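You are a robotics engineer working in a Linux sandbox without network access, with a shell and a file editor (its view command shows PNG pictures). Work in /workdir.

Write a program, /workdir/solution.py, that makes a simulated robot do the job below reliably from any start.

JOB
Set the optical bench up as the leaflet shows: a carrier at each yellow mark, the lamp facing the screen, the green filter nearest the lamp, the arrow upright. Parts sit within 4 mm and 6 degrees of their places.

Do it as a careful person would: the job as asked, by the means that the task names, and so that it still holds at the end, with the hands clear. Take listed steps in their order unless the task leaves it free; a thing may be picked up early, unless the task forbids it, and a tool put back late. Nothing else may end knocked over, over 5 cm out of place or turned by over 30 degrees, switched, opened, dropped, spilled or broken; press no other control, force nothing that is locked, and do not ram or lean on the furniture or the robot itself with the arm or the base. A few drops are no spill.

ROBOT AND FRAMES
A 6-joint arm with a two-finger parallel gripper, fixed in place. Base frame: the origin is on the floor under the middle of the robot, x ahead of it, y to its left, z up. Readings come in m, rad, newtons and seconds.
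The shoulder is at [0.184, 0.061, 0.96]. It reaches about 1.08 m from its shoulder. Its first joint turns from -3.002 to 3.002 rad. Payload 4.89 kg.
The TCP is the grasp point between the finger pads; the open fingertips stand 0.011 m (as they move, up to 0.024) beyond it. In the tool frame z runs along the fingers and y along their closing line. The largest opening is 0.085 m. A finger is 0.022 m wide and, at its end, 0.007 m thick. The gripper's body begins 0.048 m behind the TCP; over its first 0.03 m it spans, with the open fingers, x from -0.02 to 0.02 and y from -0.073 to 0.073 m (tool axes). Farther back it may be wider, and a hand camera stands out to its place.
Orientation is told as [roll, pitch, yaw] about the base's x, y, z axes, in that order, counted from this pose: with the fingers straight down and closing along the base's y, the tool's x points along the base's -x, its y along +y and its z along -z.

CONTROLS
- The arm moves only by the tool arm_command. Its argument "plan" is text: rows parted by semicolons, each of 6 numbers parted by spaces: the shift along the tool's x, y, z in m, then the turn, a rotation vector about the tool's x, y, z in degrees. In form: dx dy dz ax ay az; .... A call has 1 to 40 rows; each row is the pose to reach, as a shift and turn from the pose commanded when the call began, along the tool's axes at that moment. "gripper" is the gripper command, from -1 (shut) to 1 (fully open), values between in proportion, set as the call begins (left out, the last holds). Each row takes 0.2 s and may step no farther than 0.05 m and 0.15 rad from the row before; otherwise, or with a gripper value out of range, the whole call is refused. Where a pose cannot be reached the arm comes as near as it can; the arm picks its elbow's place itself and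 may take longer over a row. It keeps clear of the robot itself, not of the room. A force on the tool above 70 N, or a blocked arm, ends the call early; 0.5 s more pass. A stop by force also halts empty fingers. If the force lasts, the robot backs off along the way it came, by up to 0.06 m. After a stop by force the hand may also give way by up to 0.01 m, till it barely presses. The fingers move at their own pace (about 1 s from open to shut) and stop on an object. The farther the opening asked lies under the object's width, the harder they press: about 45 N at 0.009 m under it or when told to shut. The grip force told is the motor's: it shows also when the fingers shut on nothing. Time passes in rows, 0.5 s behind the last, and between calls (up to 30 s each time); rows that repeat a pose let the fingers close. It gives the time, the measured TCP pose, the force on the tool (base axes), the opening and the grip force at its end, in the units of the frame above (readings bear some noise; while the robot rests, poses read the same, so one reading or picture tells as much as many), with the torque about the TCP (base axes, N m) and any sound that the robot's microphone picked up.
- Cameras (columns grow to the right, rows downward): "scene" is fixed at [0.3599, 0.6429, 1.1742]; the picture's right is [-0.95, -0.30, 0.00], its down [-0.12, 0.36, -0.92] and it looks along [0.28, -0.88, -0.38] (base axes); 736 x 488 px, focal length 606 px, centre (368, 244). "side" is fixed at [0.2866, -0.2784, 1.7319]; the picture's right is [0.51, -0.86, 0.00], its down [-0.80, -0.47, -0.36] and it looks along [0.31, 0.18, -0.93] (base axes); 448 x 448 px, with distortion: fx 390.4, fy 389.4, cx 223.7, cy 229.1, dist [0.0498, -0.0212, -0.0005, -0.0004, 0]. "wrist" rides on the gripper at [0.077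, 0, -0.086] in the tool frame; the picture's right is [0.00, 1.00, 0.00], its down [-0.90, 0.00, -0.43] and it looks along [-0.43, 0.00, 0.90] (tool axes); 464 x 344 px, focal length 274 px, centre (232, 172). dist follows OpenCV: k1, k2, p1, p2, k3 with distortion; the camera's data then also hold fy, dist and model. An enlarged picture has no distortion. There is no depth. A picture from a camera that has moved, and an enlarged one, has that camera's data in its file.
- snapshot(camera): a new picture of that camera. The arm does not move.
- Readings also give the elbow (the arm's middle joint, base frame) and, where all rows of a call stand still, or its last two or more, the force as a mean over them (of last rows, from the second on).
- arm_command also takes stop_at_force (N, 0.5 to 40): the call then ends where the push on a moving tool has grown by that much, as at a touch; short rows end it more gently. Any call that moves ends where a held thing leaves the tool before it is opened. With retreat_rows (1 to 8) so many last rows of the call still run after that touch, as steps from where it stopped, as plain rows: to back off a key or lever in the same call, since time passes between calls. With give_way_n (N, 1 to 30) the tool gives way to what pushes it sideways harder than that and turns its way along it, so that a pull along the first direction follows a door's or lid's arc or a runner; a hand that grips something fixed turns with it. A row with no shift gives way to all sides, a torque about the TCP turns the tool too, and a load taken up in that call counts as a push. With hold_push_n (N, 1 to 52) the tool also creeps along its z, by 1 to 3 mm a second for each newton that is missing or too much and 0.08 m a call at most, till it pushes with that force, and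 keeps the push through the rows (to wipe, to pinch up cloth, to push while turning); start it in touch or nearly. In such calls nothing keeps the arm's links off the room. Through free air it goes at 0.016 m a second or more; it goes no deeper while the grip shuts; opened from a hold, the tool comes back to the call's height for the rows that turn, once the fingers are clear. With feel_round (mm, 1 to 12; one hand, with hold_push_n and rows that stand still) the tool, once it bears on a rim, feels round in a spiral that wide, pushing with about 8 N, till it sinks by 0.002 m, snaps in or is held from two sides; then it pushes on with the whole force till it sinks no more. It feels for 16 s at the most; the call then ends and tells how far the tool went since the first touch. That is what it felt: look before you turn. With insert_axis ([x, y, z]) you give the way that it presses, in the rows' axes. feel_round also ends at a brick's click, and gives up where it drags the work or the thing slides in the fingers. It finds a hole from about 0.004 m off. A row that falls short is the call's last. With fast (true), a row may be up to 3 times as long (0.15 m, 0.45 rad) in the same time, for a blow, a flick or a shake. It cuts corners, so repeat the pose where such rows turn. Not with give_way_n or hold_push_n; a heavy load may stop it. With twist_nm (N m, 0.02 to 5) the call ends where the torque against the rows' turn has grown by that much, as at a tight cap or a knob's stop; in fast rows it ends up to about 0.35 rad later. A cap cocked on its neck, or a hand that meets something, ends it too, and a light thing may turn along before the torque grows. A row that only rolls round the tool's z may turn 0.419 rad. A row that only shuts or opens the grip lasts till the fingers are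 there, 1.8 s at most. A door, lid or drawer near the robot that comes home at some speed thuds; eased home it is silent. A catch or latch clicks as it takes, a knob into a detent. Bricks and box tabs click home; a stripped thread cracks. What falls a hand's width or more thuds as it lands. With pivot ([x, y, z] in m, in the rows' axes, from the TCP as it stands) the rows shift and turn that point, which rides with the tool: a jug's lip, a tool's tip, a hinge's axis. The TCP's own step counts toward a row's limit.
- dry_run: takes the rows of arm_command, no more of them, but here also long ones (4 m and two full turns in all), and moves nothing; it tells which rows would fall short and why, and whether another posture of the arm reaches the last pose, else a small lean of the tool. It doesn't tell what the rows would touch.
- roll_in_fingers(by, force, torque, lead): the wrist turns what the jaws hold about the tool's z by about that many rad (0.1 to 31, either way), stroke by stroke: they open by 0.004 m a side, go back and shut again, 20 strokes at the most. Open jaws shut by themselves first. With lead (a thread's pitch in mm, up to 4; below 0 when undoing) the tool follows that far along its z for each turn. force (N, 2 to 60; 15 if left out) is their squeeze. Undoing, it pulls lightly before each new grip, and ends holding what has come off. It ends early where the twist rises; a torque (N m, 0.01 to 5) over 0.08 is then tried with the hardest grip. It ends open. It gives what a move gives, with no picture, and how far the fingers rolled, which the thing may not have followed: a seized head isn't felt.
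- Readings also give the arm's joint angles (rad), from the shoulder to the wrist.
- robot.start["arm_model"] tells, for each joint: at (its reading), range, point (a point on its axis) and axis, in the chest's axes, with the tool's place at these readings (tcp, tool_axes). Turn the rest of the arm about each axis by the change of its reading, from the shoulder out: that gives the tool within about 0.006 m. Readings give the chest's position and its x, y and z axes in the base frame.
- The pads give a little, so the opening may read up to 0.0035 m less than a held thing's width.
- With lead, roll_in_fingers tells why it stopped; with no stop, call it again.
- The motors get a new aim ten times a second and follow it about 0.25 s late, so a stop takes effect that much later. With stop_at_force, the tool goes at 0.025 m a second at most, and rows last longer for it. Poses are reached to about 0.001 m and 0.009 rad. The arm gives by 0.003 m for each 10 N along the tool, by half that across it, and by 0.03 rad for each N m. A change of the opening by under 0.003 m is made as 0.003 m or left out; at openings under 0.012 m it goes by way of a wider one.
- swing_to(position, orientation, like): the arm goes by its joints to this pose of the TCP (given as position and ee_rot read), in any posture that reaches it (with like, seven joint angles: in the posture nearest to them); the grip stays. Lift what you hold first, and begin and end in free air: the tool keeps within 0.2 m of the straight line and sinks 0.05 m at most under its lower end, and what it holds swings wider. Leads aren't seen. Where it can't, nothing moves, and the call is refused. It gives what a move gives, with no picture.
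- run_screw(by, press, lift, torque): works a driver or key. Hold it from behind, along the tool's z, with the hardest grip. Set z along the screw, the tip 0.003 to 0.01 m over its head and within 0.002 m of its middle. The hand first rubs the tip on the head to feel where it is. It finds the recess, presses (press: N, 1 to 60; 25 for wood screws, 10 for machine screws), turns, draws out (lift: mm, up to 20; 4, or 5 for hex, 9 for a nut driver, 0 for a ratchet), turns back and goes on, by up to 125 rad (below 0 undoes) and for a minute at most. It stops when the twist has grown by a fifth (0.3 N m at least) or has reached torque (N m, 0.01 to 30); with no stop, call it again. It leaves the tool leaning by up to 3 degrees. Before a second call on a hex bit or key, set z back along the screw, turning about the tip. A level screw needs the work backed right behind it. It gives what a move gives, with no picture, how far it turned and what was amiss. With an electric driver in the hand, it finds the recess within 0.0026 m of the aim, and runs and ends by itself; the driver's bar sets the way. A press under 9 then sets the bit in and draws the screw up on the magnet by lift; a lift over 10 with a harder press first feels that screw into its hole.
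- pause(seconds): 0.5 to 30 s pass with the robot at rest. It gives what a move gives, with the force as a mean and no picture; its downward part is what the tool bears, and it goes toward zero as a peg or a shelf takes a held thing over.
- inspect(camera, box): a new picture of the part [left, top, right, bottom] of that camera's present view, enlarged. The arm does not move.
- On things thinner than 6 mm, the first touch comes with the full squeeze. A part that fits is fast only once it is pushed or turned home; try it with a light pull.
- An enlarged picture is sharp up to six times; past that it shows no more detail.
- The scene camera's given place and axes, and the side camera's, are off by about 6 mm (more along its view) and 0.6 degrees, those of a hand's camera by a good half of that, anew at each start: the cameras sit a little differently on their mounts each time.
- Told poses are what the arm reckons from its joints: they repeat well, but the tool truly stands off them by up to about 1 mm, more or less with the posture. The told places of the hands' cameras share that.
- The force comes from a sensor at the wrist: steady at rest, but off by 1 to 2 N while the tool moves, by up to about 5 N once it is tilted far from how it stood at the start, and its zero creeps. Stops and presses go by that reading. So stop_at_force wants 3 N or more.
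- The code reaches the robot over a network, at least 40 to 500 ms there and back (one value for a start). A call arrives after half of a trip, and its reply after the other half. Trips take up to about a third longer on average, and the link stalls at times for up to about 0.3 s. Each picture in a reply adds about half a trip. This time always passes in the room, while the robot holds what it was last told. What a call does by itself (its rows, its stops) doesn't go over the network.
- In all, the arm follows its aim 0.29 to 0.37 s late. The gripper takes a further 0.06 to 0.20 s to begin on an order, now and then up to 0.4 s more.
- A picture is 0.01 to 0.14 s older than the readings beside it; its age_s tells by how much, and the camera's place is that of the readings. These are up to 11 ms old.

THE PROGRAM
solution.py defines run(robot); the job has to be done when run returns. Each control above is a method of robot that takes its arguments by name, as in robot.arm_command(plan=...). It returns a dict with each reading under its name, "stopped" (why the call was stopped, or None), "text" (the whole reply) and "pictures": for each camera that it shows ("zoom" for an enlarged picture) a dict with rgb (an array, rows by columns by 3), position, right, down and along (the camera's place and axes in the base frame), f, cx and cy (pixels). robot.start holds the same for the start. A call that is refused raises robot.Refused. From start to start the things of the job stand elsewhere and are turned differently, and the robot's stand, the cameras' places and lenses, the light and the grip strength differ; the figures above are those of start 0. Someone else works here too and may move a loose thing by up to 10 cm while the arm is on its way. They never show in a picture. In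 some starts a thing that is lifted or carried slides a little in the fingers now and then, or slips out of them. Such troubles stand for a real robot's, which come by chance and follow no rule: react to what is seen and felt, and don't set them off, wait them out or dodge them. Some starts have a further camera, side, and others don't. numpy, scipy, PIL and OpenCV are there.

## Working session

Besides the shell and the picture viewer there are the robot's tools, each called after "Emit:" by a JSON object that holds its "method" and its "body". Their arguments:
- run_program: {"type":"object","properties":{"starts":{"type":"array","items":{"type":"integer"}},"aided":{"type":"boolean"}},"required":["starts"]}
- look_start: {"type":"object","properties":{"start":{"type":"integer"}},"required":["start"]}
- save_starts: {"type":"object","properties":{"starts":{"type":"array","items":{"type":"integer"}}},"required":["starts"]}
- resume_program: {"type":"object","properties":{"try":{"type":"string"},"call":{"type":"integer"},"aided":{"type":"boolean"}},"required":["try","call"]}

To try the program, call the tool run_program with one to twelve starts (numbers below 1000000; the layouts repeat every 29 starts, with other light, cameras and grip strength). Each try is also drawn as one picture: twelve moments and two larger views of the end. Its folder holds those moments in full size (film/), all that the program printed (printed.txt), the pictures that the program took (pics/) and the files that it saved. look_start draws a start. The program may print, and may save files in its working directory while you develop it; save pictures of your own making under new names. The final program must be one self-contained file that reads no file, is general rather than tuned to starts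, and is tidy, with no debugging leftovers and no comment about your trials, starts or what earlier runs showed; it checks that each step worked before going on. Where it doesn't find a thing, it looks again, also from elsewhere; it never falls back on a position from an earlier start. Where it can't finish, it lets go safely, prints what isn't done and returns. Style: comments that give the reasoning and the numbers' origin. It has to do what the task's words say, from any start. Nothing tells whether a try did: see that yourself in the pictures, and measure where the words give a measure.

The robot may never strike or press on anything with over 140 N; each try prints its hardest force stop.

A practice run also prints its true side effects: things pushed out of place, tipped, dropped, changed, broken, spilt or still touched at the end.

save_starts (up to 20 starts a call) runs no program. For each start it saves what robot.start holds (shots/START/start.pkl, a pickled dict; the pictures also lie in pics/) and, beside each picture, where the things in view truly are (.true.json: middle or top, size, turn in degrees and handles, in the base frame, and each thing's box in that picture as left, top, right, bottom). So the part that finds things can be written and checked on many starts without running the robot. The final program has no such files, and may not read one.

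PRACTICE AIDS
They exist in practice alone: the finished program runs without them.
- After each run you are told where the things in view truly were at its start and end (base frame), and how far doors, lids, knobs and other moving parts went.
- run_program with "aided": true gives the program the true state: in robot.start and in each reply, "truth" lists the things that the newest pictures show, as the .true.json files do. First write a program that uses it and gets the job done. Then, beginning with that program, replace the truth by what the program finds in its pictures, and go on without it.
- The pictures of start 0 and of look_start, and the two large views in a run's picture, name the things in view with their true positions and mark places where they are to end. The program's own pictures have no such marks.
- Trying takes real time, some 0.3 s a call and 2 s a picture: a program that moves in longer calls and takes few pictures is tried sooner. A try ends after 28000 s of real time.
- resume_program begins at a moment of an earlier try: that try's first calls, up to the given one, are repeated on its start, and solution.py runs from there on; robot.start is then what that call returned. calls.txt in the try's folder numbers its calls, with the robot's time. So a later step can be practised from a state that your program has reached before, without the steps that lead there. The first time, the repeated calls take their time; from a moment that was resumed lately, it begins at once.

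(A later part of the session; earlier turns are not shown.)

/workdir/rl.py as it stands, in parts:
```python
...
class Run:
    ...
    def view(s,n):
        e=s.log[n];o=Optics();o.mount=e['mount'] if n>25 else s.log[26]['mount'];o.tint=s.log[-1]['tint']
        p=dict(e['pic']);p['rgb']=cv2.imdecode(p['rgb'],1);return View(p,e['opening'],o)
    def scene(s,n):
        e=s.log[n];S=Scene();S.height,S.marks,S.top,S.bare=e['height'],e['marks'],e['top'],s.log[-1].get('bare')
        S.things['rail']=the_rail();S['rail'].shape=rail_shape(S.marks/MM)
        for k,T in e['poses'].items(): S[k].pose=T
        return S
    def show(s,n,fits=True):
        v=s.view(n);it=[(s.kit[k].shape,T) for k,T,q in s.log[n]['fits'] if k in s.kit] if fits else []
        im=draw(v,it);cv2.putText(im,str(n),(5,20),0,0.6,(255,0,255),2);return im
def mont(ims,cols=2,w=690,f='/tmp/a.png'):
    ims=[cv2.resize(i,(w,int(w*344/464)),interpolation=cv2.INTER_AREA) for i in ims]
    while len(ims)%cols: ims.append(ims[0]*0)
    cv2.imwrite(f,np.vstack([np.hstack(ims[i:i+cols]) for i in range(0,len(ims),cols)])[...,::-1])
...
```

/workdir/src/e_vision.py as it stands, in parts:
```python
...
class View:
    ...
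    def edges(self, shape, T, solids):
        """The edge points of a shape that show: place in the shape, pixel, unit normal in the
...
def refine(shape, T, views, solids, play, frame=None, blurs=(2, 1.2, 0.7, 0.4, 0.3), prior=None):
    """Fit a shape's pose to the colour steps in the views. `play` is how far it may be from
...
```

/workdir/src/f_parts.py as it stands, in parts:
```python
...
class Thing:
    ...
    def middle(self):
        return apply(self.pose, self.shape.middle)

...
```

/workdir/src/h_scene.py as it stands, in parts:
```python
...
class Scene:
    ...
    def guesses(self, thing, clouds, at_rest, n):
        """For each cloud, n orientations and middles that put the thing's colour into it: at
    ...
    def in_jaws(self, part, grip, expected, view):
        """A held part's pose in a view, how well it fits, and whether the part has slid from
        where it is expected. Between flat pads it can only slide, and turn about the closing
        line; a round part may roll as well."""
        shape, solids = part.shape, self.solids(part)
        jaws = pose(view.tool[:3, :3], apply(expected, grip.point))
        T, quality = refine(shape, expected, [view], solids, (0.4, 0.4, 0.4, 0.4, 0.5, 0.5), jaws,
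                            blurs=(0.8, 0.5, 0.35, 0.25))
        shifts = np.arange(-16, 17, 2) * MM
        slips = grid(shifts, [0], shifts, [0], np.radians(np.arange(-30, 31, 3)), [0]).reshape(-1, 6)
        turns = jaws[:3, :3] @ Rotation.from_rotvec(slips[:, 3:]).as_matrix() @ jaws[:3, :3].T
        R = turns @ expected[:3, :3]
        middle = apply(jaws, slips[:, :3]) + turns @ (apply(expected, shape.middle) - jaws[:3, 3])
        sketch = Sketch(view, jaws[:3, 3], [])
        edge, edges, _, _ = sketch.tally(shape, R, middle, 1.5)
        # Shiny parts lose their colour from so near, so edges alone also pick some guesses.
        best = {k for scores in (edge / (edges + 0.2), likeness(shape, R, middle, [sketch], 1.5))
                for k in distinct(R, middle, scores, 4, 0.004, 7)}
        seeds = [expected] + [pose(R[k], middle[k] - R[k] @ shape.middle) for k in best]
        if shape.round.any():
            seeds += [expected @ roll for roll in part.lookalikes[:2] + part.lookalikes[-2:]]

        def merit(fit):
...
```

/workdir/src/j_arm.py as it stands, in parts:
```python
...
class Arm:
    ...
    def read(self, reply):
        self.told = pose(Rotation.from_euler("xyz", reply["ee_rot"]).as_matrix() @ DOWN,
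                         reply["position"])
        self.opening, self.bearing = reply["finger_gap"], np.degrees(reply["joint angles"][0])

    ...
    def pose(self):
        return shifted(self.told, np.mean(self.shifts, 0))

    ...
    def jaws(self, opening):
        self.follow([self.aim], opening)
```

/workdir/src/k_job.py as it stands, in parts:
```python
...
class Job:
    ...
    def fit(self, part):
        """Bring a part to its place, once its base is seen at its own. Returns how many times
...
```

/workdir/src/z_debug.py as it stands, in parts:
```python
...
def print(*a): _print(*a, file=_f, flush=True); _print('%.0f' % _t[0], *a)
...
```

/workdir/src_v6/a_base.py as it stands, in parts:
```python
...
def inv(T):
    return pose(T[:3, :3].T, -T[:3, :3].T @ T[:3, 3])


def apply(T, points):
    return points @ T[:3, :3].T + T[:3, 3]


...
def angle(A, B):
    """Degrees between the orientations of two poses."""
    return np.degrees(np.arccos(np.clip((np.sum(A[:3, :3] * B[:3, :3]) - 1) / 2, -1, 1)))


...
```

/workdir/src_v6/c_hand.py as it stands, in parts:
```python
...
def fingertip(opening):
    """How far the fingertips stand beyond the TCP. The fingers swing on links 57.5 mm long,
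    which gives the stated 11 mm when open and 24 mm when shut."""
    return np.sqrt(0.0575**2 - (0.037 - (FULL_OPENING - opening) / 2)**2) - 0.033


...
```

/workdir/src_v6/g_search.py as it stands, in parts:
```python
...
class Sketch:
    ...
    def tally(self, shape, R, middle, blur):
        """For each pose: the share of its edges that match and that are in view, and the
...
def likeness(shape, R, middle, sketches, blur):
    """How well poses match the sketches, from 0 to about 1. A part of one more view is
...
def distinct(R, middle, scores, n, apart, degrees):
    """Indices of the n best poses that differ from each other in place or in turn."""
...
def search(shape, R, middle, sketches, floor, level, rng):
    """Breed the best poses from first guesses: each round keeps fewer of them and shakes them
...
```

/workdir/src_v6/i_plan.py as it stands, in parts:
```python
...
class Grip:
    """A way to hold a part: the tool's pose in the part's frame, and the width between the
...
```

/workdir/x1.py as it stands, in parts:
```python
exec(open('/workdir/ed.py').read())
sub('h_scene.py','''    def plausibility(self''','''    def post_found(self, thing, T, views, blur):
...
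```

View /tmp/a.png

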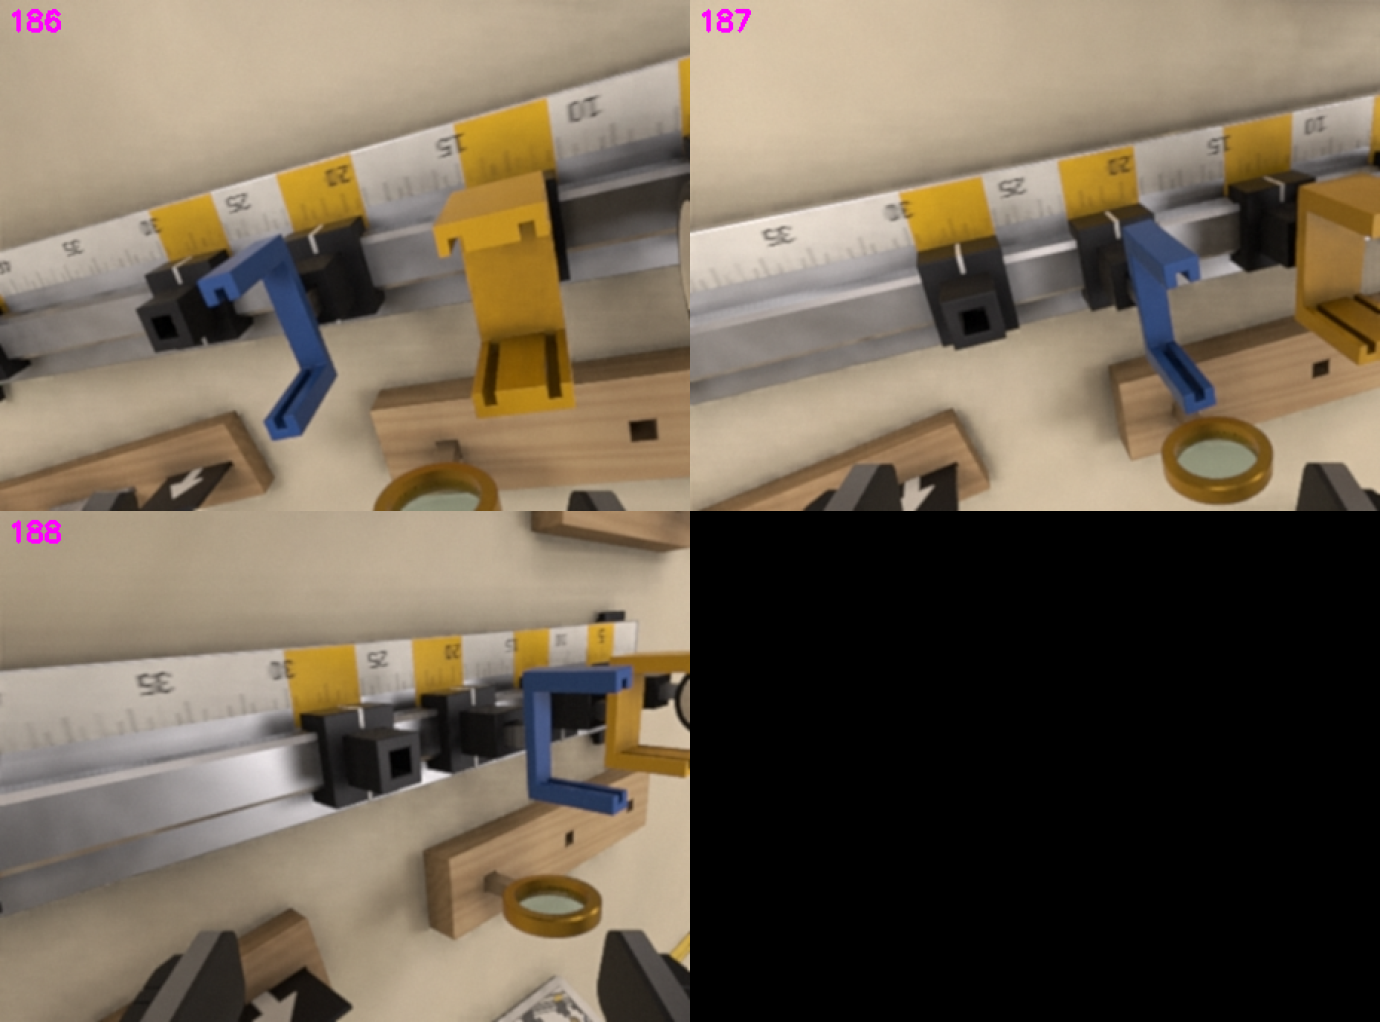

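```bash
cd /workdir && grep -an "DROP\|^[a-z ]*[0-9]*: \|==" runs/020_start623/log.txt | awk -F'[:|]' '{print}' | sed -n '/filter/,$p' | cut -c1-120 | head -70; awk -F'|' '$1>2400' runs/020_start623/log.txt | grep -a "aperture\|plan\|PLAN\|DRAG\|jaws\|STOP\|SOUND" | cut -c1-190 | head -110
```

```text
329:1947.8| 603 == filter
332:1985.1| 604 == double frame
343:2021.4| 610 DROP filter 11 30 [ 813.1 -283.4  913. ] [-0.8 -0.4 64.6]
345:filter: the arm was stopped on its way
352:2113.3| 641 == double frame
363:filter: the jaws did not close squarely on the filter
366:2166.6| 662 == double frame
382:2245.4| 686 == double frame
406:2335.3| 696 == arrow
409:2345.1| 697 == double frame
431:2410.7| 709 == aperture
434:2423.0| 710 == single frame
467:aperture: the aperture is not to be found
472:2910.7| 893 == single frame
478:aperture: no grip on the aperture is free
481:2956.9| 966 == single frame
487:aperture: no grip on the aperture is free
488:2967.0|1037 == screen
491:3004.9|1038 == wide frame
492:3004.9|1038 == carrier 1
496:3017.4|1039 == carrier 2
500:3027.4|1041 == carrier 3
504:3037.2|1042 == carrier 4
508:3049.2|1044 == carrier 5
512:3059.6|1045 == lamp
516:3071.4|1049 == double frame
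520:3080.8|1050 == single frame
524:3088.9|1051 == lens
528:3097.9|1054 == wide frame
537:wide frame: the wide frame is not to be found
549:wide frame: the wide frame is not to be found
550:3730.9|1283 == filter
556:3784.7|1288 == arrow
560:3794.4|1291 == aperture
563:3805.8|1295 == single frame
585:3980.0|1393 == single frame
597:aperture: the arm was stopped on its way
604:4118.1|1425 == single frame
622:4222.3|1465 == single frame
633:aperture: the jaws did not close squarely on the aperture
638:4275.6|1470 == single frame
649:aperture: the jaws did not close squarely on the aperture
654:4342.8|1486 == single frame
676:4424.1|1503 == screen
687:    if after: after(self, r, *a, **k)
690:    if _n[0] > (900 if DROPS else 520): raise SystemError('too many pictures')
filter: the jaws did not close squarely on the filter
2410.7| 709 == aperture
2423.0| 710   find aperture v479 0.59 ([0.7954, -0.3372, 0.7725], 0)
2423.0| 710    fit aperture v479 q 0.74 d [ 0.  -0.  -0.1] [0.1 0.2 0. ]
2434.6| 715   plan 1.9 rank 1.8 w 50 lean 0 1 room 0.008 0.008 direct +0
2441.2| 715    jaws 66.1 -> 66.6 0N [-0.8, 0.0, 0.8]
2446.4| 715    fit aperture v483 q 0.67 d [ 0.3 -0.3  0.2] [ 0.  0. -0.]
2449.5| 715    fit aperture v484 q 0.70 d [ 0.1 -0.1  0.1] [-0.  0.  0.]
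2452.0| 715    jaws 41.1 -> 49.9 42N [-0.6, 0.3, 2.7]
2480.2| 718    jaws 66.1 -> 66.9 0N [-0.2, 0.1, 0.2]
2492.6| 721   find aperture v490 0.14 ([0.6983, -0.018, 0.8565], 92)
2543.2| 735   find aperture v507 0.14 ([0.7007, -0.7038, 0.7464], 90)
2543.2| 744   find aperture v507 0.27 ([0.5481, 0.1334, 0.7764], 81)
2583.9| 769   find aperture v510 0.10 ([0.55, 0.1321, 0.7702], 86)
2633.0| 782   find aperture v527 0.16 ([0.6361, -0.7042, 0.7461], 91)
2633.0| 793   find aperture v527 0.14 ([0.5851, 0.1018, 0.741], 90)
2672.3| 816   find aperture v530 0.21 ([0.5404, 0.1317, 0.7625], 142)
2721.6| 830   find aperture v547 0.15 ([0.9918, -0.7047, 0.7435], 90)
2721.6| 841   find aperture v547 0.09 ([0.8, -0.0221, 0.7413], 89)
2794.1| 854   find aperture v564 0.20 ([1.0507, -0.7045, 0.7433], 90)
2794.1| 865   find aperture v564 0.11 ([0.7476, 0.0948, 0.7421], 91)
aperture: the aperture is not to be found
2878.4| 878   find aperture v582 0.14 ([0.6268, -0.7046, 0.7437], 91)
2878.4| 890   find aperture v582 0.37 ([0.6997, -0.0114, 0.8358], 2)
2910.7| 893   find aperture v585 0.43 ([0.6998, -0.0113, 0.8359], 2)
2910.7| 893    fit aperture v585 q 0.79 d [ 0.  -0.1 -0.1] [-0.1  0.  -0. ]
2920.9| 962   NO PLAN
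2920.9| 962   DRAG None
aperture: no grip on the aperture is free
2956.9| 966   find aperture v591 0.42 ([0.6998, -0.0112, 0.8363], 2)
2956.9| 966    fit aperture v591 q 0.80 d [ 0.  -0.1 -0.1] [-0.1  0.1 -0. ]
2967.0|1037   NO PLAN
2967.0|1037   DRAG None
aperture: no grip on the aperture is free
3794.4|1291 == aperture
3805.8|1295   find aperture v793 0.43 ([0.6998, -0.0112, 0.8358], 2)
3805.8|1295    fit aperture v793 q 0.80 d [-0.   0.  -0.1] [0.1 0.  0. ]
3815.1|1363   plan 8.2 rank 5.4 w 50 lean 28 28 room 0.008 0.008 VIA [ 590.8 -430.9  741.7] [   1.1   -2.9 -135.4]
3846.6|1363    jaws 66.1 -> 66.6 0N [-0.5, 0.9, -0.2]
3851.4|1364    fit aperture v797 q 0.87 d [ 0.3  0.3 -0. ] [-0.  0. -0.]
3854.4|1364    fit aperture v798 q 0.90 d [-0.1 -0.   0. ] [ 0. -0. -0.]
3856.8|1364    jaws 41.1 -> 49.9 42N [-2.1, 1.2, 0.3]
3872.2|1365    STOP stopped in row 16: F [-0.6, 0.0, 0.0] []
3873.5|1365    jaws 66.1 -> 66.9 0N [-0.8, 0.2, -0.6]
3885.1|1368   find aperture v803 0.45 ([0.5705, -0.4101, 0.7423], 91)
3885.1|1368    fit aperture v803 q 0.71 d [-0. -0. -0.] [-0.1 -0.   0. ]
3966.1|1392   find aperture v820 0.45 ([0.5711, -0.4112, 0.7425], 89)
3966.1|1392    fit aperture v820 q 0.60 d [ 0.   0.1 -0. ] [-0.3  0.3 -0.1]
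3980.0|1393   find aperture v823 0.58 ([0.571, -0.4108, 0.7425], 89)
3980.0|1393    fit aperture v823 q 0.63 d [-0.1  0.1  0.1] [-0.5 -0.7  0. ]
3992.3|1407   plan 8.3 rank 2.4 w 50 lean 45 45 room 0.008 0.008 direct +0
4007.8|1407    jaws 66.1 -> 66.6 0N [-2.5, 0.7, 0.5]
4013.6|1407    fit aperture v827 q 0.84 d [0.  0.2 0.5] [ 0.2 -0.  -0.1]
4016.6|1407    fit aperture v828 q 0.81 d [-0.5  0.2 -0. ] [-0.2 -0.2 -0. ]
4020.6|1407    jaws 41.1 -> 49.9 41N [-4.2, 1.1, -0.9]
4031.4|1408    STOP stopped in row 9: the held thing left the tool; the commanded pose is now the measured one [-3.0, 0.6, -0.3] ['heard: thud']
aperture: the arm was stopped on its way
4032.4|1408    jaws 41.1 -> 41.3 0N [-2.9, 0.5, -0.3]
4088.3|1423   find aperture v846 0.68 ([0.7861, -0.483, 0.7434], 89)
4110.4|1424   find aperture v849 0.52 ([0.7866, -0.4838, 0.7434], 86)
4110.4|1424    fit aperture v849 q 0.59 d [ 0.1  0.3 -0.2] [-1.6  0.4 -0.4]
4118.1|1425   find aperture v852 0.62 ([0.787, -0.4832, 0.7428], 90)
4118.1|1425    fit aperture v852 q 0.72 d [ 0.  0. -0.] [-0.  0.  0.]
4130.4|1462   plan 7.6 rank 5.4 w 50 lean 0 0 room 0.008 0.008 VIA [ 590. -402.  743.] [  -0.  -127.3  127.3]
4161.9|1462    jaws 66.1 -> 66.6 0N [-1.4, 1.0, -0.6]
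4167.7|1462    fit aperture v856 q 0.82 d [-0.3  0.2  0.1] [ 0. -0. -0.]
4170.7|1462    fit aperture v857 q 0.87 d [0.  0.2 0.4] [ 0.1 -0.  -0.2]
4176.2|1462    jaws 41.1 -> 49.9 43N [-1.5, -0.7, -0.2]
4197.2|1463    STOP stopped in row 16: F [-2.0, 0.5, 0.2] []
4198.6|1463    jaws 66.1 -> 66.6 0N [-2.2, 0.6, -0.8]
4210.8|1464   find aperture v862 0.48 ([0.5906, -0.43, 0.7427], 89)
4210.8|1464    fit aperture v862 q 0.60 d [-0.2 -0.  -0.1] [ 0.1 -0.8  0.2]
4222.3|1465   find aperture v865 0.59 ([0.5904, -0.4301, 0.7428], 89)
4222.3|1465    fit aperture v865 q 0.77 d [ 0. -0. -0.] [0. 0. 0.]
4233.7|1467   plan 7.8 rank 2.4 w 50 lean 52 37 room 0.008 0.008 direct +0
4237.3|1468    jaws 66.1 -> 66.6 0N [-2.6, 0.1, -1.0]
4244.7|1468    fit aperture v869 q 0.82 d [-0.4 -0.2 -0.2] [ 0. -0. -0.]
4247.8|1468    fit aperture v870 q 0.85 d [-0.1  0.1 -0. ] [ 0.1 -0.  -0.1]
4249.6|1468    jaws 41.1 -> 41.6 2N [-1.6, 0.2, 3.8]
4251.4|1468    jaws 66.1 -> 66.6 0N [-0.6, -0.3, -0.7]
aperture: the jaws did not close squarely on the aperture
4264.4|1469   find aperture v873 0.49 ([0.5922, -0.4294, 0.7426], 89)
4264.4|1469    fit aperture v873 q 0.61 d [ 0.1 -0.  -0. ] [-0.1  0.2  0.2]
4275.6|1470   find aperture v876 0.60 ([0.5926, -0.4296, 0.7427], 89)
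4275.6|1470    fit aperture v876 q 0.77 d [ 0. -0. -0.] [-0. -0.  0.]
4287.9|1483   plan 8.2 rank 2.4 w 50 lean 44 45 room 0.008 0.008 direct +0
4303.0|1484    jaws 66.1 -> 66.6 0N [-2.8, 0.5, -0.9]
4310.4|1484    fit aperture v880 q 0.84 d [-0.3 -0.1  0.2] [ 0.1  0.1 -0.1]
4313.4|1484    fit aperture v881 q 0.83 d [ 0.  -0.2  0.4] [0.2 0.  0. ]
4315.5|1484    jaws 41.1 -> 41.6 1N [-0.8, -0.2, 2.8]
4317.1|1484    jaws 66.1 -> 66.6 0N [-0.2, -0.1, -0.9]
aperture: the jaws did not close squarely on the aperture
4331.4|1485   find aperture v884 0.48 ([0.5844, -0.4314, 0.7427], 90)
4331.4|1485    fit aperture v884 q 0.59 d [-0.1 -0.   0.1] [-0.2 -0.2  0. ]
4342.8|1486   find aperture v887 0.59 ([0.5843, -0.4314, 0.7429], 89)
4342.8|1486    fit aperture v887 q 0.77 d [ 0. -0. -0.] [0. 0. 0.]
4354.8|1499   plan 8.8 rank 3.4 w 50 lean 52 38 room 0.008 0.008 direct +0
4369.9|1499    jaws 66.1 -> 66.6 0N [-2.1, 0.9, -1.6]
4377.5|1499    fit aperture v891 q 0.83 d [-0.5  0.  -0.2] [ 0.  -0.   0.1]
4380.4|1500    fit aperture v892 q 0.86 d [ 0.1 -0.5 -0.2] [ 0. -0. -0.]
4384.4|1500    jaws 41.1 -> 49.9 42N [-0.1, 0.2, -0.9]
4410.5|1502    STOP stopped in row 25: F [-1.9, 1.2, -0.1] []
4411.9|1502    jaws 66.1 -> 66.9 0N [-2.1, 1.1, -0.9]
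4424.1|1503   find aperture v898 0.46 ([0.7003, -0.0195, 0.8536], 0)
4424.1|1503    fit aperture v898 q 0.73 d [ 0.1  0.  -0.1] [ 0.2 -0.  -0. ]
```

```bash
cd /workdir && export OMP_NUM_THREADS=1 && sed -n 431,456p runs/020_start623/log.txt | cut -c1-170; python3 rl.py 020_start623 485 486 487 488 489 490
```

```text
2410.7| 709 == aperture
2423.0| 710   find aperture v479 0.59 ([0.7954, -0.3372, 0.7725], 0)
2423.0| 710    fit aperture v479 q 0.74 d [ 0.  -0.  -0.1] [0.1 0.2 0. ]
2423.0| 710 == single frame
2434.6| 711   find single frame v482 0.75 ([0.7, -0.0204, 0.8242], 0)
2434.6| 711    fit single frame v482 q 0.71 d [0.  0.1 0. ] [ 0.1 -0.2  0.1]
2434.6| 711   mis 0.18 [ 1.   0.3 -0.1] [-0.1 -0.5  0.5]
2434.6| 715   plan 1.9 rank 1.8 w 50 lean 0 1 room 0.008 0.008 direct +0
2441.2| 715    jaws 66.1 -> 66.6 0N [-0.8, 0.0, 0.8]
2446.4| 715    fit aperture v483 q 0.67 d [ 0.3 -0.3  0.2] [ 0.  0. -0.]
2449.5| 715    fit aperture v484 q 0.70 d [ 0.1 -0.1  0.1] [-0.  0.  0.]
2449.5| 715    settle [ 0.6  0.4 -0.5] [0.1 0.2 0. ]
2452.0| 715    jaws 41.1 -> 49.9 42N [-0.6, 0.3, 2.7]
2454.8| 716    held v485 q 0.87 [-5.8 -0.8 18.1] [ -0.1 -35.9   0.1] SLID 21.0 35.8
2461.7| 717    held v486 q 0.84 [-5.7 -0.1 18. ] [ -0.1 -36.1   0.1] SLID 0.7 0.2
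2461.7| 717    fit single frame v486 q 0.45 d [-0.3 -0.2  0. ] [-0.   0.  -0.5]
2464.4| 718    held v487 q 0.86 [-5.6 -0.2 17.9] [ -0.2 -36.1   0.1] 
2464.4| 718    fit single frame v487 q 0.43 d [0.  0.1 0. ] [-0.  -0.  -0.2]
2473.1| 718    settle [ 0.2 -0.4  0.1] [ 0.2 -0.1  0. ]
2478.8| 718    in, short -1.4 [-0.1, 0.2, 0.1]
2480.2| 718    jaws 66.1 -> 66.9 0N [-0.2, 0.1, 0.2]
2492.6| 721   find aperture v490 0.14 ([0.6983, -0.018, 0.8565], 92)
2543.2| 735   find aperture v507 0.14 ([0.7007, -0.7038, 0.7464], 90)
2543.2| 744   find aperture v507 0.27 ([0.5481, 0.1334, 0.7764], 81)
2543.2| 754   find wide frame v507 0.14 ([1.0801, -0.5089, 0.7874], 128)
2543.2| 766   find wide frame v507 0.03 ([0.6959, 0.1138, 0.7778], 173)
```

View /tmp/a.png

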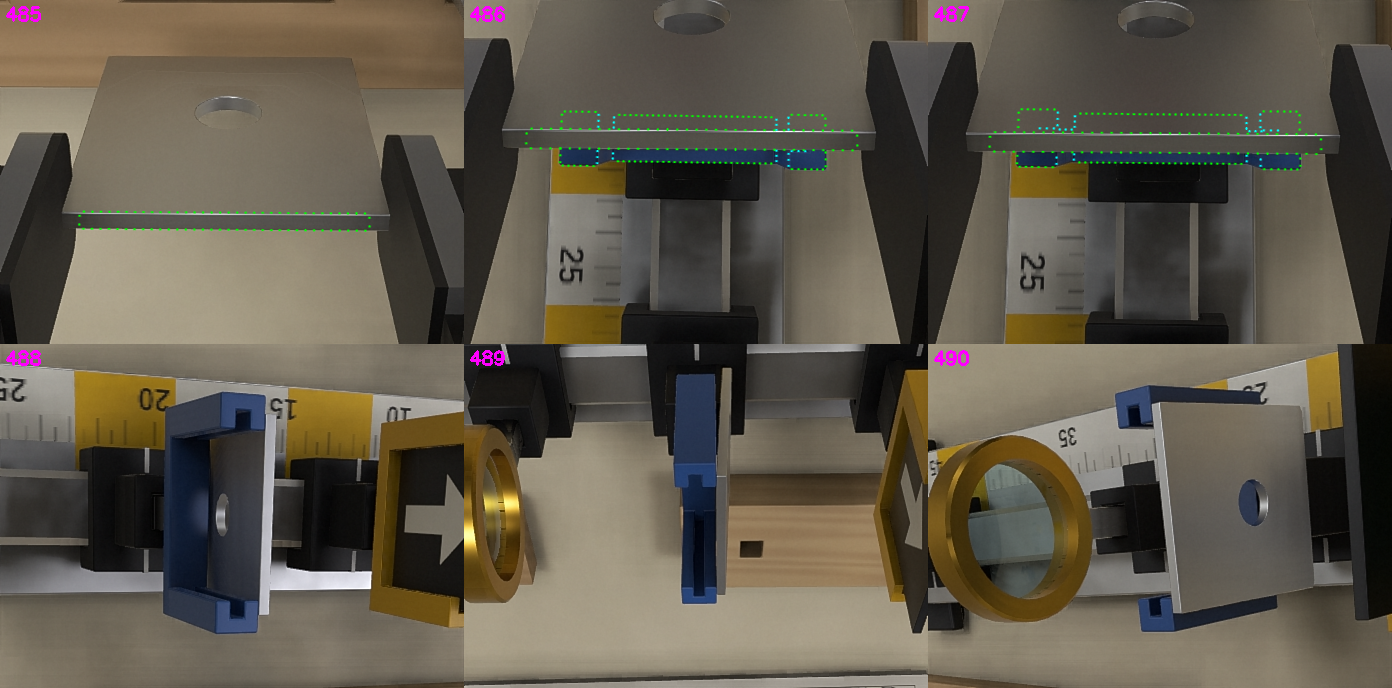

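```bash
cd /workdir && export OMP_NUM_THREADS=1 && grep -a "held v" runs/01[3-9]*/log.txt runs/020*/log.txt | wc -l;  grep -a "SLID" runs/01[3-9]*/log.txt runs/020*/log.txt | awk '{if ($(NF-1)>2.5 || $NF>3) print}' | sed 's/runs.//; s/log.txt//' | cut -c1-140
```

```text
1438
013_start291/: 644.7| 145    held v118 q 0.81 [ 0.1 -0.2  6.6] [ 0.1 -0.8  0.2] SLID 6.4 0.6
013_start291/:1059.0| 188    held v194 q 0.78 [-0.6 -0.1  5.1] [ 0.  -0.  -0.1] SLID 4.5 0.3
013_start307/: 227.8|  97    held v40 q 0.85 [ 0.  -0.2 12.2] [-0.2 -0.2  0.1] SLID 12.1 0.5
013_start307/: 487.6| 121    held v88 q 0.80 [ 1.1 -0.2  4.8] [ 0.1 -5.2  0.2] SLID 4.3 5.4
013_start307/: 825.3| 176    held v148 q 0.83 [ 0.  -0.2  2. ] [-0.2  4.9  0.1] SLID 2.1 5.2
013_start307/:1059.9| 198    held v189 q 0.78 [-0.7 -0.3  8. ] [-0.5  0.2  0.3] SLID 7.8 0.5
013_start313/: 449.0| 121    held v87 q 0.80 [-1.  -0.2  0.3] [-0.  19.7  0.2] SLID 0.3 19.7
016_start364/: 193.1| 121    held v40 q 0.87 [ 0.1 -0.2  6. ] [0.  0.  0.1] SLID 6.3 0.2
016_start364/:1698.8| 446    held v334 q 0.77 [ 3.9 -0.2  4.6] [-0.1 -0.4  0. ] SLID 5.3 0.2
018_start368/: 818.8| 287    held v158 q 0.75 [3.1 0.2 3.6] [ 0.4 -1.9  0. ] SLID 3.7 1.9
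018_start368/:2995.0| 780    held v637 q 0.81 [ 4.7 -0.4  3.4] [ -0.4 -13.5  -0.6] SLID 0.3 13.4
018_start372/: 687.6| 190    held v142 q 0.80 [0.7 0.1 2.4] [-0.1 -3.6 -0.2] SLID 1.9 3.5
018_start372/:1203.8| 279    held v245 q 0.86 [0.2 0.2 9. ] [ 0.6 -0.1  0.1] SLID 9.4 0.4
018_start372/:1691.0| 378    held v339 q 0.80 [3.9 0.7 3.1] [ 0.6 -0.5  0.2] SLID 5.0 1.0
018_start374/: 727.4| 295    held v135 q 0.86 [-1.5 -0.4  0. ] [-0.3 22.9  0.1] SLID 0.5 22.9
019_start602/: 463.6| 171    held v87 q 0.87 [-1.   0.2 -0.2] [ 0.2  8.6 -0.1] SLID 0.7 8.4
019_start602/: 855.0| 226    held v154 q 0.87 [0.6 0.3 6.7] [-0.1 -0.3 -0. ] SLID 6.2 0.3
019_start602/:1003.5| 243    held v181 q 0.83 [ 2.2 -0.6 -1.6] [-0.8 -2.1 -0.5] SLID 2.9 2.7
019_start605/: 555.9| 211    held v115 q 0.81 [ 2.2 -0.6  3.1] [-0.1 -2.8  0.1] SLID 3.6 2.8
019_start605/: 927.0| 369    held v204 q 0.84 [-0.7 -0.6  3.3] [0.1 0.2 0.1] SLID 4.1 0.3
019_start606/: 509.3| 197    held v98 q 0.85 [-0.5 -4.7  2. ] [-13.7   0.2  -8.8] SLID 1.1 16.0
020_start613/:2024.5| 632    held v427 q 0.89 [-3.   0.2 11.2] [  0.3 -21.9   0. ] SLID 13.9 21.5
020_start621/: 710.8| 203    held v134 q 0.86 [ 1.1 -0.   5. ] [0.1 8.5 0.1] SLID 5.1 8.6
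020_start623/:2454.8| 716    held v485 q 0.87 [-5.8 -0.8 18.1] [ -0.1 -35.9   0.1] SLID 21.0 35.8
020_start623/:4028.1|1408    held v829 q 0.87 [-4.9  0.6  8.1] [ 0.2 15.9 -0.6] SLID 4.7 15.9
```

```bash
cd /workdir && export OMP_NUM_THREADS=1 && cat > t35.py <<'EOF'
exec(open('rl.py').read().split("if __name__")[0])
ims=[]
for d,n in [('020_start613',427),('020_start623',829),('018_start368',637),('018_start374',135),('013_start313',87),('019_start606',98),('018_start372',245),('013_start307',189),('020_start621',134)]:
    ims.append(Run(d).show(n))
mont(ims,3,464)
EOF
python3 t35.py; grep -a -A8 "held v427" runs/020_start613/log.txt | cut -c1-150
```

```text
2024.5| 632    held v427 q 0.89 [-3.   0.2 11.2] [  0.3 -21.9   0. ] SLID 13.9 21.5
2028.8| 632    held v428 q 0.84 [-3.   0.  11.1] [  0.3 -21.8   0.2] 
2028.8| 632    fit double frame v428 q 0.38 d [-0.6  0.5 -0. ] [ 0.1 -0.1  0.1]
2031.3| 633    held v429 q 0.85 [-3.2 -0.2 11.3] [  0.3 -22.    0.2] 
2031.3| 633    fit double frame v429 q 0.41 d [ 0.1 -0.1  0. ] [ 0.1  0.  -0.1]
2038.0| 633    settle [-0.   0.1 -0. ] [-0.   0.3  0.1]
2041.8| 633    STOP stopped in row 16: F [-1.3, 0.8, 0.2] []
2041.8| 633    held v430 q 0.88 [-2.9  0.2 11. ] [  0.3 -21.8   0.1] 
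2041.8| 633    in, short 16.1 [-1.3, 0.8, 0.2]
```

View /tmp/a.png

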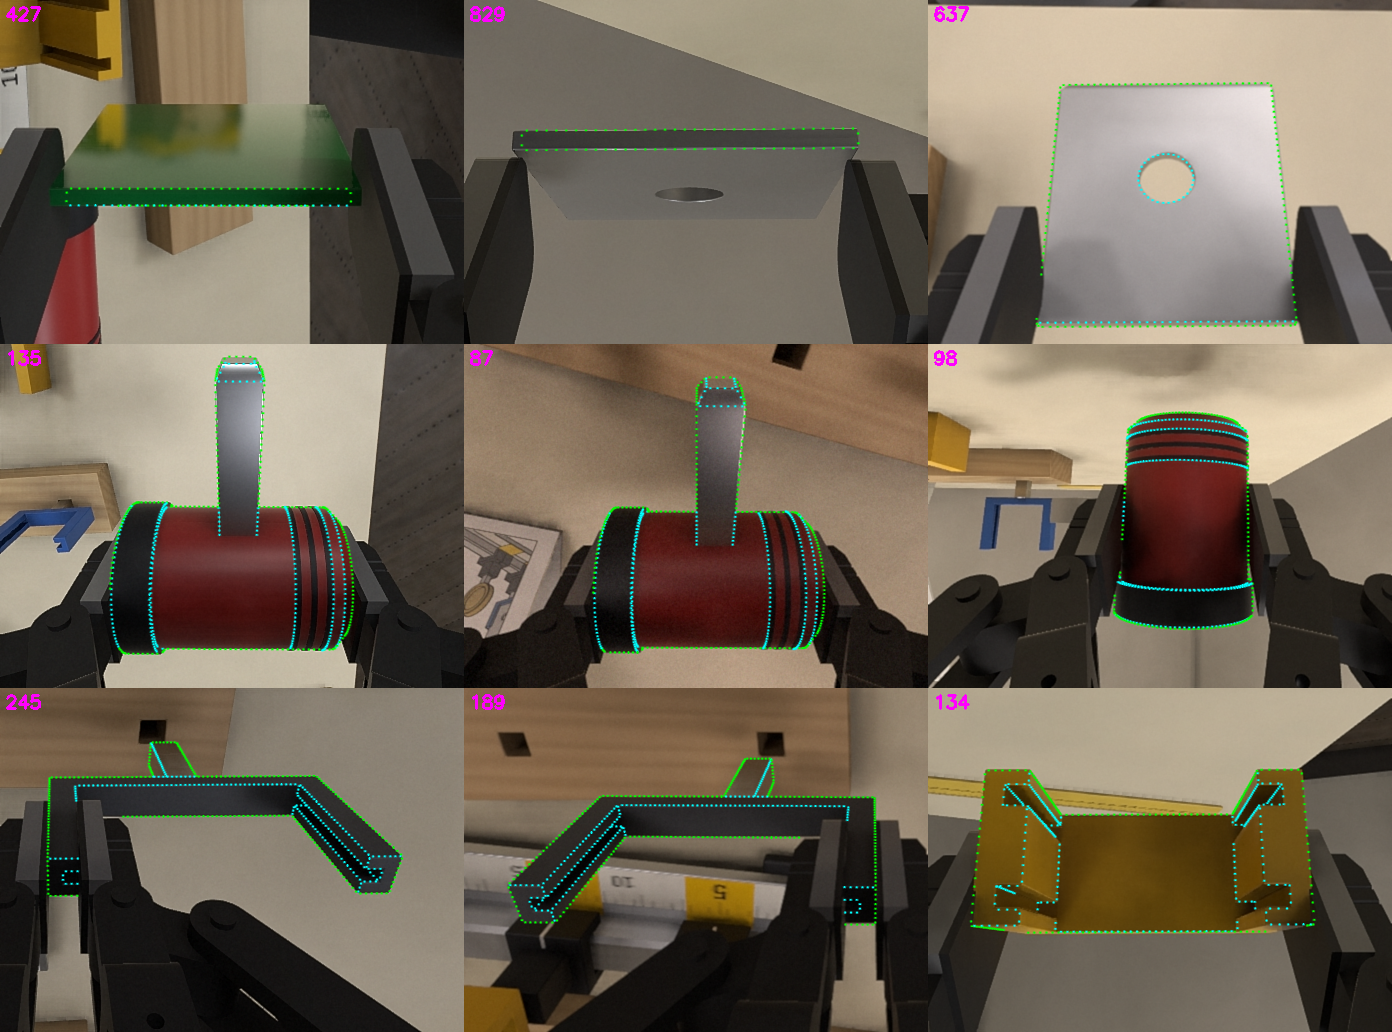

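```bash
cd /workdir && export OMP_NUM_THREADS=1 && cat > /tmp/e1.py <<'EOF'
exec(open('/workdir/ed.py').read())
s=open('/workdir/src/h_scene.py').read()
i=s.index("        edge, edges, _, _ = sketch.tally(shape, R, middle, 1.5)")
s=s[:i]+'''        edge, edges, _, area = sketch.tally(shape, R, middle, 1.5)
        # Shiny parts lose their colour from so near, so edges alone also pick some guesses.
        by_edges = edge / (edges + 0.2) * np.minimum(1, 3 * area)
        best = {k for scores in (by_edges, likeness(shape, R, middle, [sketch], 1.5))
                for k in distinct(R, middle, scores, 4, 0.004, 7)}
        seeds = [expected] + [pose(R[k], middle[k] - R[k] @ shape.middle) for k in best]
        if shape.round.any():
            seeds += [expected @ roll for roll in part.lookalikes[:2] + part.lookalikes[-2:]]
        fits = [(*stayed, False)]
        fits += [(*refine(shape, seed, [view], solids, (2, 0.6, 2, 2, 3, 2), jaws,
                          blurs=(2, 1.3, 0.8, 0.5, 0.35, 0.25)), True) for seed in seeds]
        # Few edges match too easily, as the two of a slide that is edge-on.
        shown = np.array([view.edges(shape, T, solids)[4].sum() for T, _, _ in fits])
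        merits = np.minimum(1, shown / (0.75 * shown.max() + 1)) * [fit[1] for fit in fits]
        # The farther a slide, the more evidence it takes.
        merits[1:] -= [0.015 + 2 * np.linalg.norm(apply(T, grip.point) - jaws[:3, 3])
                       + 0.001 * angle(T, expected) for T, _, _ in fits[1:]]
        return fits[merits.argmax()]
'''
s=s.replace('''        T, quality = refine(shape, expected, [view], solids, (0.4, 0.4, 0.4, 0.4, 0.5, 0.5), jaws,
                            blurs=(0.8, 0.5, 0.35, 0.25))''','''        stayed = refine(shape, expected, [view], solids, (0.4, 0.4, 0.4, 0.4, 0.5, 0.5), jaws,
                        blurs=(0.8, 0.5, 0.35, 0.25))''')
open('/workdir/src/h_scene.py','w').write(s)
EOF
python3 /tmp/e1.py; cat > t36.py <<'EOF'
# regression of in_jaws over logged views
exec(open('rl.py').read().split("if __name__")[0])
import re
def held_cases(d):
    R=Run(d);anchor=None
    for l in open('runs/'+d+'/log.txt',errors='ignore'):
        if '  plan ' in l: anchor=None
        m=re.search(r'held v(\d+) q ([\d.]+) \[(.*?)\] \[(.*?)\] ?(SLID.*)?',l)
        if not m: continue
        n=int(m[1]);name,T,q=R.log[n]['fits'][0];v=R.view(n);S=R.scene(n);part=S[name]
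        D=pose(Rotation.from_rotvec(np.radians(np.array(m[4].split(),float))).as_matrix(),np.array(m[3].split(),float)/1000)
        tool=inv(T)@v.tool@D
        pin=min(part.pinches,key=lambda p:np.linalg.norm(p[2]-apply(tool,np.array([0,0,fingertip(p[3])-0.009])))+abs(p[3]-R.log[n]['opening']))
        g=Grip(tool,pin[2],pin[3],0)
        if anchor is None: anchor=inv(tool)
        yield n,S,part,g,v.tool@anchor,v,T,q,m[5],R
if __name__=='__main__':
  for d in sys.argv[2:]:
    k=0;anchor={}
    for n,S,part,g,e,v,T,q,slid,R in held_cases(d):
        if not(sys.argv[1]=='all' or part.foot=='plate' or slid): continue
        U,q2,s2=S.in_jaws(part,g,e,v);k+=1
        err=np.linalg.norm(apply(U,part.shape.corners)-apply(T,part.shape.corners),axis=1).max()*1000
        if err>1.5: print(d,n,part.name,'old q %.2f %s | new q %.2f'%(q,slid,q2),s2,'from expected %.1f %.1f'%(1000*np.linalg.norm(apply(U,g.point)-apply(e,g.point)),angle(U,e)),'diff %.1f'%err,flush=True)
    print(d,k,'views',flush=True)
EOF
(python3 t36.py plates 020_start623 020_start611 020_start621 018_start368 018_start369 018_start372 018_start374 018_start376 016_start360 016_start364 > /tmp/o1.txt 2>&1 &); timeout 560 python3 t36.py all 020_start613 019_start602 019_start605 019_start606 019_start608 019_start595 013_start307 013_start291; cat /tmp/o1.txt
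```

```text
020_start613 427 filter old q 0.89 SLID 13.9 21.5 | new q 0.74 False from expected 0.8 0.4 diff 26.9
020_start613 428 filter old q 0.84 None | new q 0.76 False from expected 0.8 0.4 diff 27.0
020_start613 429 filter old q 0.85 None | new q 0.69 False from expected 0.8 0.3 diff 27.2
020_start613 430 filter old q 0.88 None | new q 0.77 False from expected 0.8 0.4 diff 26.8
020_start613 46 views
019_start602 88 lamp old q 0.87 None | new q 0.89 False from expected 0.4 0.2 diff 9.7
019_start602 167 filter old q 0.84 None | new q 0.86 True from expected 1.8 2.1 diff 2.2
019_start602 168 filter old q 0.85 SLID 0.2 1.7 | new q 0.83 True from expected 2.2 2.2 diff 2.4
019_start602 169 filter old q 0.82 None | new q 0.79 False from expected 0.2 0.5 diff 1.9
019_start602 183 arrow old q 0.80 None | new q 0.80 True from expected 0.7 1.7 diff 2.0
019_start602 44 views
019_start605 88 lamp old q 0.62 SLID 1.0 0.6 | new q 0.63 True from expected 11.8 3.6 diff 15.4
019_start605 115 lamp old q 0.81 SLID 3.6 2.8 | new q 0.81 True from expected 3.7 5.3 diff 2.9
019_start605 116 lamp old q 0.81 None | new q 0.80 True from expected 3.7 0.6 diff 3.8
019_start605 205 lamp old q 0.76 None | new q 0.78 True from expected 3.5 2.4 diff 3.2
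019_start605 51 views
019_start606 30 carrier 1 old q 0.85 SLID 1.6 0.8 | new q 0.85 False from expected 0.6 0.7 diff 1.9
019_start606 53 carrier 3 old q 0.84 None | new q 0.85 True from expected 2.2 1.1 diff 1.9
019_start606 48 views
019_start608 87 lamp old q 0.76 None | new q 0.74 True from expected 4.4 5.7 diff 7.3
019_start608 88 lamp old q 0.67 None | new q 0.68 True from expected 3.7 4.5 diff 6.6
019_start608 177 filter old q 0.88 SLID 1.6 1.5 | new q 0.85 False from expected 0.5 0.6 diff 2.0
019_start608 178 filter old q 0.85 SLID 0.5 1.4 | new q 0.81 False from expected 0.4 0.7 diff 2.1
019_start608 179 filter old q 0.84 None | new q 0.81 False from expected 0.4 0.7 diff 2.2
019_start608 46 views
019_start595 42 views
020_start623 445 filter old q 0.82 SLID 1.0 2.1 | new q 0.82 True from expected 2.2 1.9 diff 2.0
020_start623 455 filter old q 0.85 SLID 1.3 2.7 | new q 0.74 False from expected 0.3 0.4 diff 2.9
020_start623 456 filter old q 0.82 None | new q 0.75 False from expected 0.4 0.5 diff 2.5
020_start623 485 aperture old q 0.87 SLID 21.0 35.8 | new q 0.72 False from expected 0.4 0.8 diff 44.6
020_start623 486 aperture old q 0.84 SLID 0.7 0.2 | new q 0.72 True from expected 0.9 0.7 diff 45.1
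020_start623 487 aperture old q 0.86 None | new q 0.72 True from expected 1.1 0.6 diff 44.9
020_start623 800 aperture old q 0.89 SLID 0.7 1.7 | new q 0.86 False from expected 0.1 0.1 diff 1.7
020_start623 829 aperture old q 0.87 SLID 4.7 15.9 | new q 0.69 False from expected 0.5 0.5 diff 16.5
020_start623 893 aperture old q 0.85 None | new q 0.86 True from expected 2.0 2.6 diff 1.6
020_start623 22 views
020_start611 327 arrow old q 0.85 SLID 1.9 1.9 | new q 0.84 False from expected 0.3 0.8 diff 1.5
020_start611 329 arrow old q 0.82 None | new q 0.84 False from expected 0.3 0.6 diff 1.8
020_start611 13 views
020_start621 306 arrow old q 0.80 SLID 2.4 2.4 | new q 0.79 True from expected 0.5 1.7 diff 2.1
020_start621 320 aperture old q 0.67 None | new q 0.68 True from expected 3.7 2.2 diff 3.5
020_start621 13 views
018_start368 16 views
018_start369 350 screen old q 0.79 None | new q 0.80 True from expected 1.0 0.6 diff 1.6
018_start369 351 screen old q 0.79 None | new q 0.81 True from expected 0.9 0.6 diff 1.5
018_start369 352 screen old q 0.78 None | new q 0.79 True from expected 1.0 0.5 diff 1.6
018_start369 23 views
018_start372 17 views
018_start374 14 views
018_start376 0 views
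016_start360 11 views
016_start364 401 screen old q 0.56 None | new q 0.70 True from expected 1.3 0.8 diff 1.6
016_start364 23 views
```

```bash
cd /workdir && python3 - <<'EOF'
import glob,re
for f in sorted(glob.glob('runs/01[4-9]*/log.txt')+glob.glob('runs/020*/log.txt')):
    L=open(f,errors='ignore').read().split('\n');plan=None;z=None;name=None
    for i,l in enumerate(L):
        m=re.search(r'find (filter|arrow|aperture|screen) v\d+ [\d.]+ \(\[(.*?)\], (\d+)',l)
        if m: name,z,tilt=m[1],eval(m[2])[2],int(m[3])
        if '  plan ' in l: plan=l;first=True
        m=re.search(r'jaws ([\d.-]+) -> ([\d.]+) (\d+)N (.*)',l)
        if m and plan and 'settle' in L[i-1] and name and z<0.746 and re.search(r'w (50|56|60|80) ',plan) and first and not (re.search('w 56',plan) and 'lens' in L[i-2]) and name in L[i-2]:
            print(f[5:17],name,z,plan[12:58],m[0]);first=False
EOF
```

```text
014_start324 arrow 0.7421   plan 8.2 rank 5.4 w 56 lean 15 15 room 0.008 jaws 47.0 -> 56.0 21N [-0.6, -0.8, 1.2]
014_start324 screen 0.7417   plan 7.6 rank 2.4 w 80 lean 52 38 room 0.008 jaws 71.2 -> 80.0 19N [-0.3, -0.4, 2.5]
014_start332 arrow 0.7426   plan 9.8 rank 2.4 w 50 lean 29 60 room 0.008 jaws 41.0 -> 50.0 36N [0.0, 0.7, 1.2]
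014_start332 screen 0.7418   plan 8.0 rank 5.4 w 80 lean 7 8 room 0.008 0 jaws 71.2 -> 80.0 36N [0.8, 0.5, 1.5]
014_start332 screen 0.7419   plan 8.0 rank 5.4 w 80 lean 7 8 room 0.008 0 jaws 71.2 -> 80.0 37N [1.0, 0.6, 4.3]
014_start332 screen 0.7419   plan 8.0 rank 5.4 w 80 lean 7 8 room 0.008 0 jaws 71.2 -> 80.0 36N [0.8, 0.4, 1.7]
014_start332 screen 0.7419   plan 8.0 rank 5.4 w 80 lean 7 8 room 0.008 0 jaws 71.2 -> 80.0 36N [1.0, 0.5, 1.5]
014_start332 screen 0.7417   plan 9.0 rank 6.4 w 80 lean 7 8 room 0.008 0 jaws 71.2 -> 80.0 36N [1.1, 0.5, 1.4]
014_start332 screen 0.7418   plan 8.1 rank 5.4 w 80 lean 7 8 room 0.008 0 jaws 71.2 -> 80.0 36N [-0.3, 1.3, 4.2]
014_start332 screen 0.7419   plan 8.0 rank 5.4 w 80 lean 7 8 room 0.008 0 jaws 71.2 -> 80.0 36N [0.8, 0.2, 3.5]
014_start332 screen 0.742   plan 7.9 rank 5.4 w 80 lean 7 8 room 0.008 0 jaws 71.2 -> 80.0 36N [0.6, 0.6, 3.3]
014_start332 screen 0.7417   plan 8.0 rank 5.4 w 80 lean 7 8 room 0.008 0 jaws 71.2 -> 80.0 36N [0.6, 0.1, 3.8]
014_start332 screen 0.7419   plan 8.0 rank 5.4 w 80 lean 7 8 room 0.008 0 jaws 71.2 -> 80.0 35N [0.9, 0.2, 1.5]
014_start332 screen 0.7421   plan 7.9 rank 2.4 w 80 lean 46 45 room 0.008 jaws 71.2 -> 80.0 36N [1.0, -1.0, 2.2]
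014_start333 arrow 0.7423   plan 7.8 rank 2.4 w 50 lean 60 30 room 0.008 jaws 41.0 -> 50.0 24N [0.3, -0.8, 1.2]
016_start361 filter 0.7424   plan 8.3 rank 2.4 w 50 lean 45 45 room 0.008 jaws 41.0 -> 50.0 22N [-0.3, -2.0, 2.3]
016_start361 aperture 0.742   plan 8.6 rank 2.4 w 50 lean 44 45 room 0.008 jaws 41.1 -> 50.0 23N [-2.0, -2.6, 1.6]
016_start364 filter 0.7421   plan 7.8 rank 2.4 w 50 lean 52 38 room 0.008 jaws 41.0 -> 50.0 39N [2.0, -1.9, 0.9]
016_start364 screen 0.7419   plan 9.0 rank 5.4 w 80 lean 23 22 room 0.008 jaws 71.2 -> 79.9 39N [-0.7, -0.3, 1.9]
016_start364 screen 0.742   plan 8.0 rank 5.4 w 80 lean 7 8 room 0.008 0 jaws 71.2 -> 79.9 39N [-0.7, -0.3, 0.3]
016_start364 screen 0.7421   plan 7.8 rank 2.4 w 80 lean 53 37 room 0.008 jaws 71.2 -> 79.9 39N [-0.6, -2.0, -0.7]
016_start366 filter 0.7419   plan 8.0 rank 5.4 w 56 lean 7 8 room 0.008 0 jaws 47.0 -> 56.1 35N [-1.0, 0.3, 2.7]
016_start366 filter 0.7417   plan 8.0 rank 2.4 w 50 lean 53 37 room 0.008 jaws 41.0 -> 50.1 35N [-3.0, 4.1, -1.6]
016_start366 arrow 0.7417   plan 10.2 rank 2.4 w 50 lean 29 60 room 0.00 jaws 41.0 -> 50.1 36N [0.6, -0.6, 2.8]
017_start360 filter 0.7411   plan 10.1 rank 2.4 w 50 lean 29 60 room 0.00 jaws 41.0 -> 50.0 30N [2.4, -0.7, 0.9]
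018_start368 aperture 0.7408   plan 7.4 rank 5.4 w 56 lean 0 0 room 0.008 0 jaws 47.0 -> 46.0 8N [1.5, 0.8, 10.1]
018_start368 aperture 0.7412   plan 7.7 rank 5.4 w 56 lean 0 0 room 0.008 0 jaws 47.0 -> 45.6 8N [1.3, 0.9, 8.4]
018_start368 aperture 0.7413   plan 8.6 rank 6.4 w 50 lean 0 0 room 0.008 0 jaws 41.1 -> 50.0 30N [0.5, 0.4, 1.6]
018_start368 aperture 0.7409   plan 8.2 rank 2.4 w 50 lean 44 45 room 0.008 jaws 41.1 -> 50.0 30N [0.8, -0.4, 0.6]
018_start369 arrow 0.7427   plan 7.7 rank 2.4 w 50 lean 60 30 room 0.008 jaws 41.0 -> 50.0 26N [1.1, 0.7, 2.4]
018_start369 aperture 0.7424   plan 7.5 rank 5.4 w 50 lean 1 0 room 0.008 0 jaws 41.1 -> 50.0 32N [0.3, 0.2, 1.4]
018_start369 aperture 0.7427   plan 7.6 rank 2.4 w 50 lean 59 30 room 0.008 jaws 41.1 -> 50.0 32N [-0.3, 1.2, 2.8]
018_start372 aperture 0.7425   plan 7.6 rank 2.4 w 50 lean 59 30 room 0.008 jaws 41.1 -> 50.2 21N [2.8, -1.5, 3.2]
018_start374 arrow 0.7419   plan 7.7 rank 2.4 w 50 lean 60 30 room 0.008 jaws 41.0 -> 50.0 21N [1.9, -0.1, 0.4]
020_start623 filter 0.7421   plan 7.8 rank 2.4 w 50 lean 53 38 room 0.008 jaws 41.0 -> 49.9 42N [-0.7, 0.0, 1.0]
020_start623 aperture 0.7425   plan 8.3 rank 2.4 w 50 lean 45 45 room 0.008 jaws 41.1 -> 49.9 41N [-4.2, 1.1, -0.9]
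020_start623 aperture 0.7428   plan 7.6 rank 5.4 w 50 lean 0 0 room 0.008 0 jaws 41.1 -> 49.9 43N [-1.5, -0.7, -0.2]
020_start623 aperture 0.7428   plan 7.8 rank 2.4 w 50 lean 52 37 room 0.008 jaws 41.1 -> 41.6 2N [-1.6, 0.2, 3.8]
020_start623 aperture 0.7427   plan 8.2 rank 2.4 w 50 lean 44 45 room 0.008 jaws 41.1 -> 41.6 1N [-0.8, -0.2, 2.8]
020_start623 aperture 0.7429   plan 8.8 rank 3.4 w 50 lean 52 38 room 0.008 jaws 41.1 -> 49.9 42N [-0.1, 0.2, -0.9]
```

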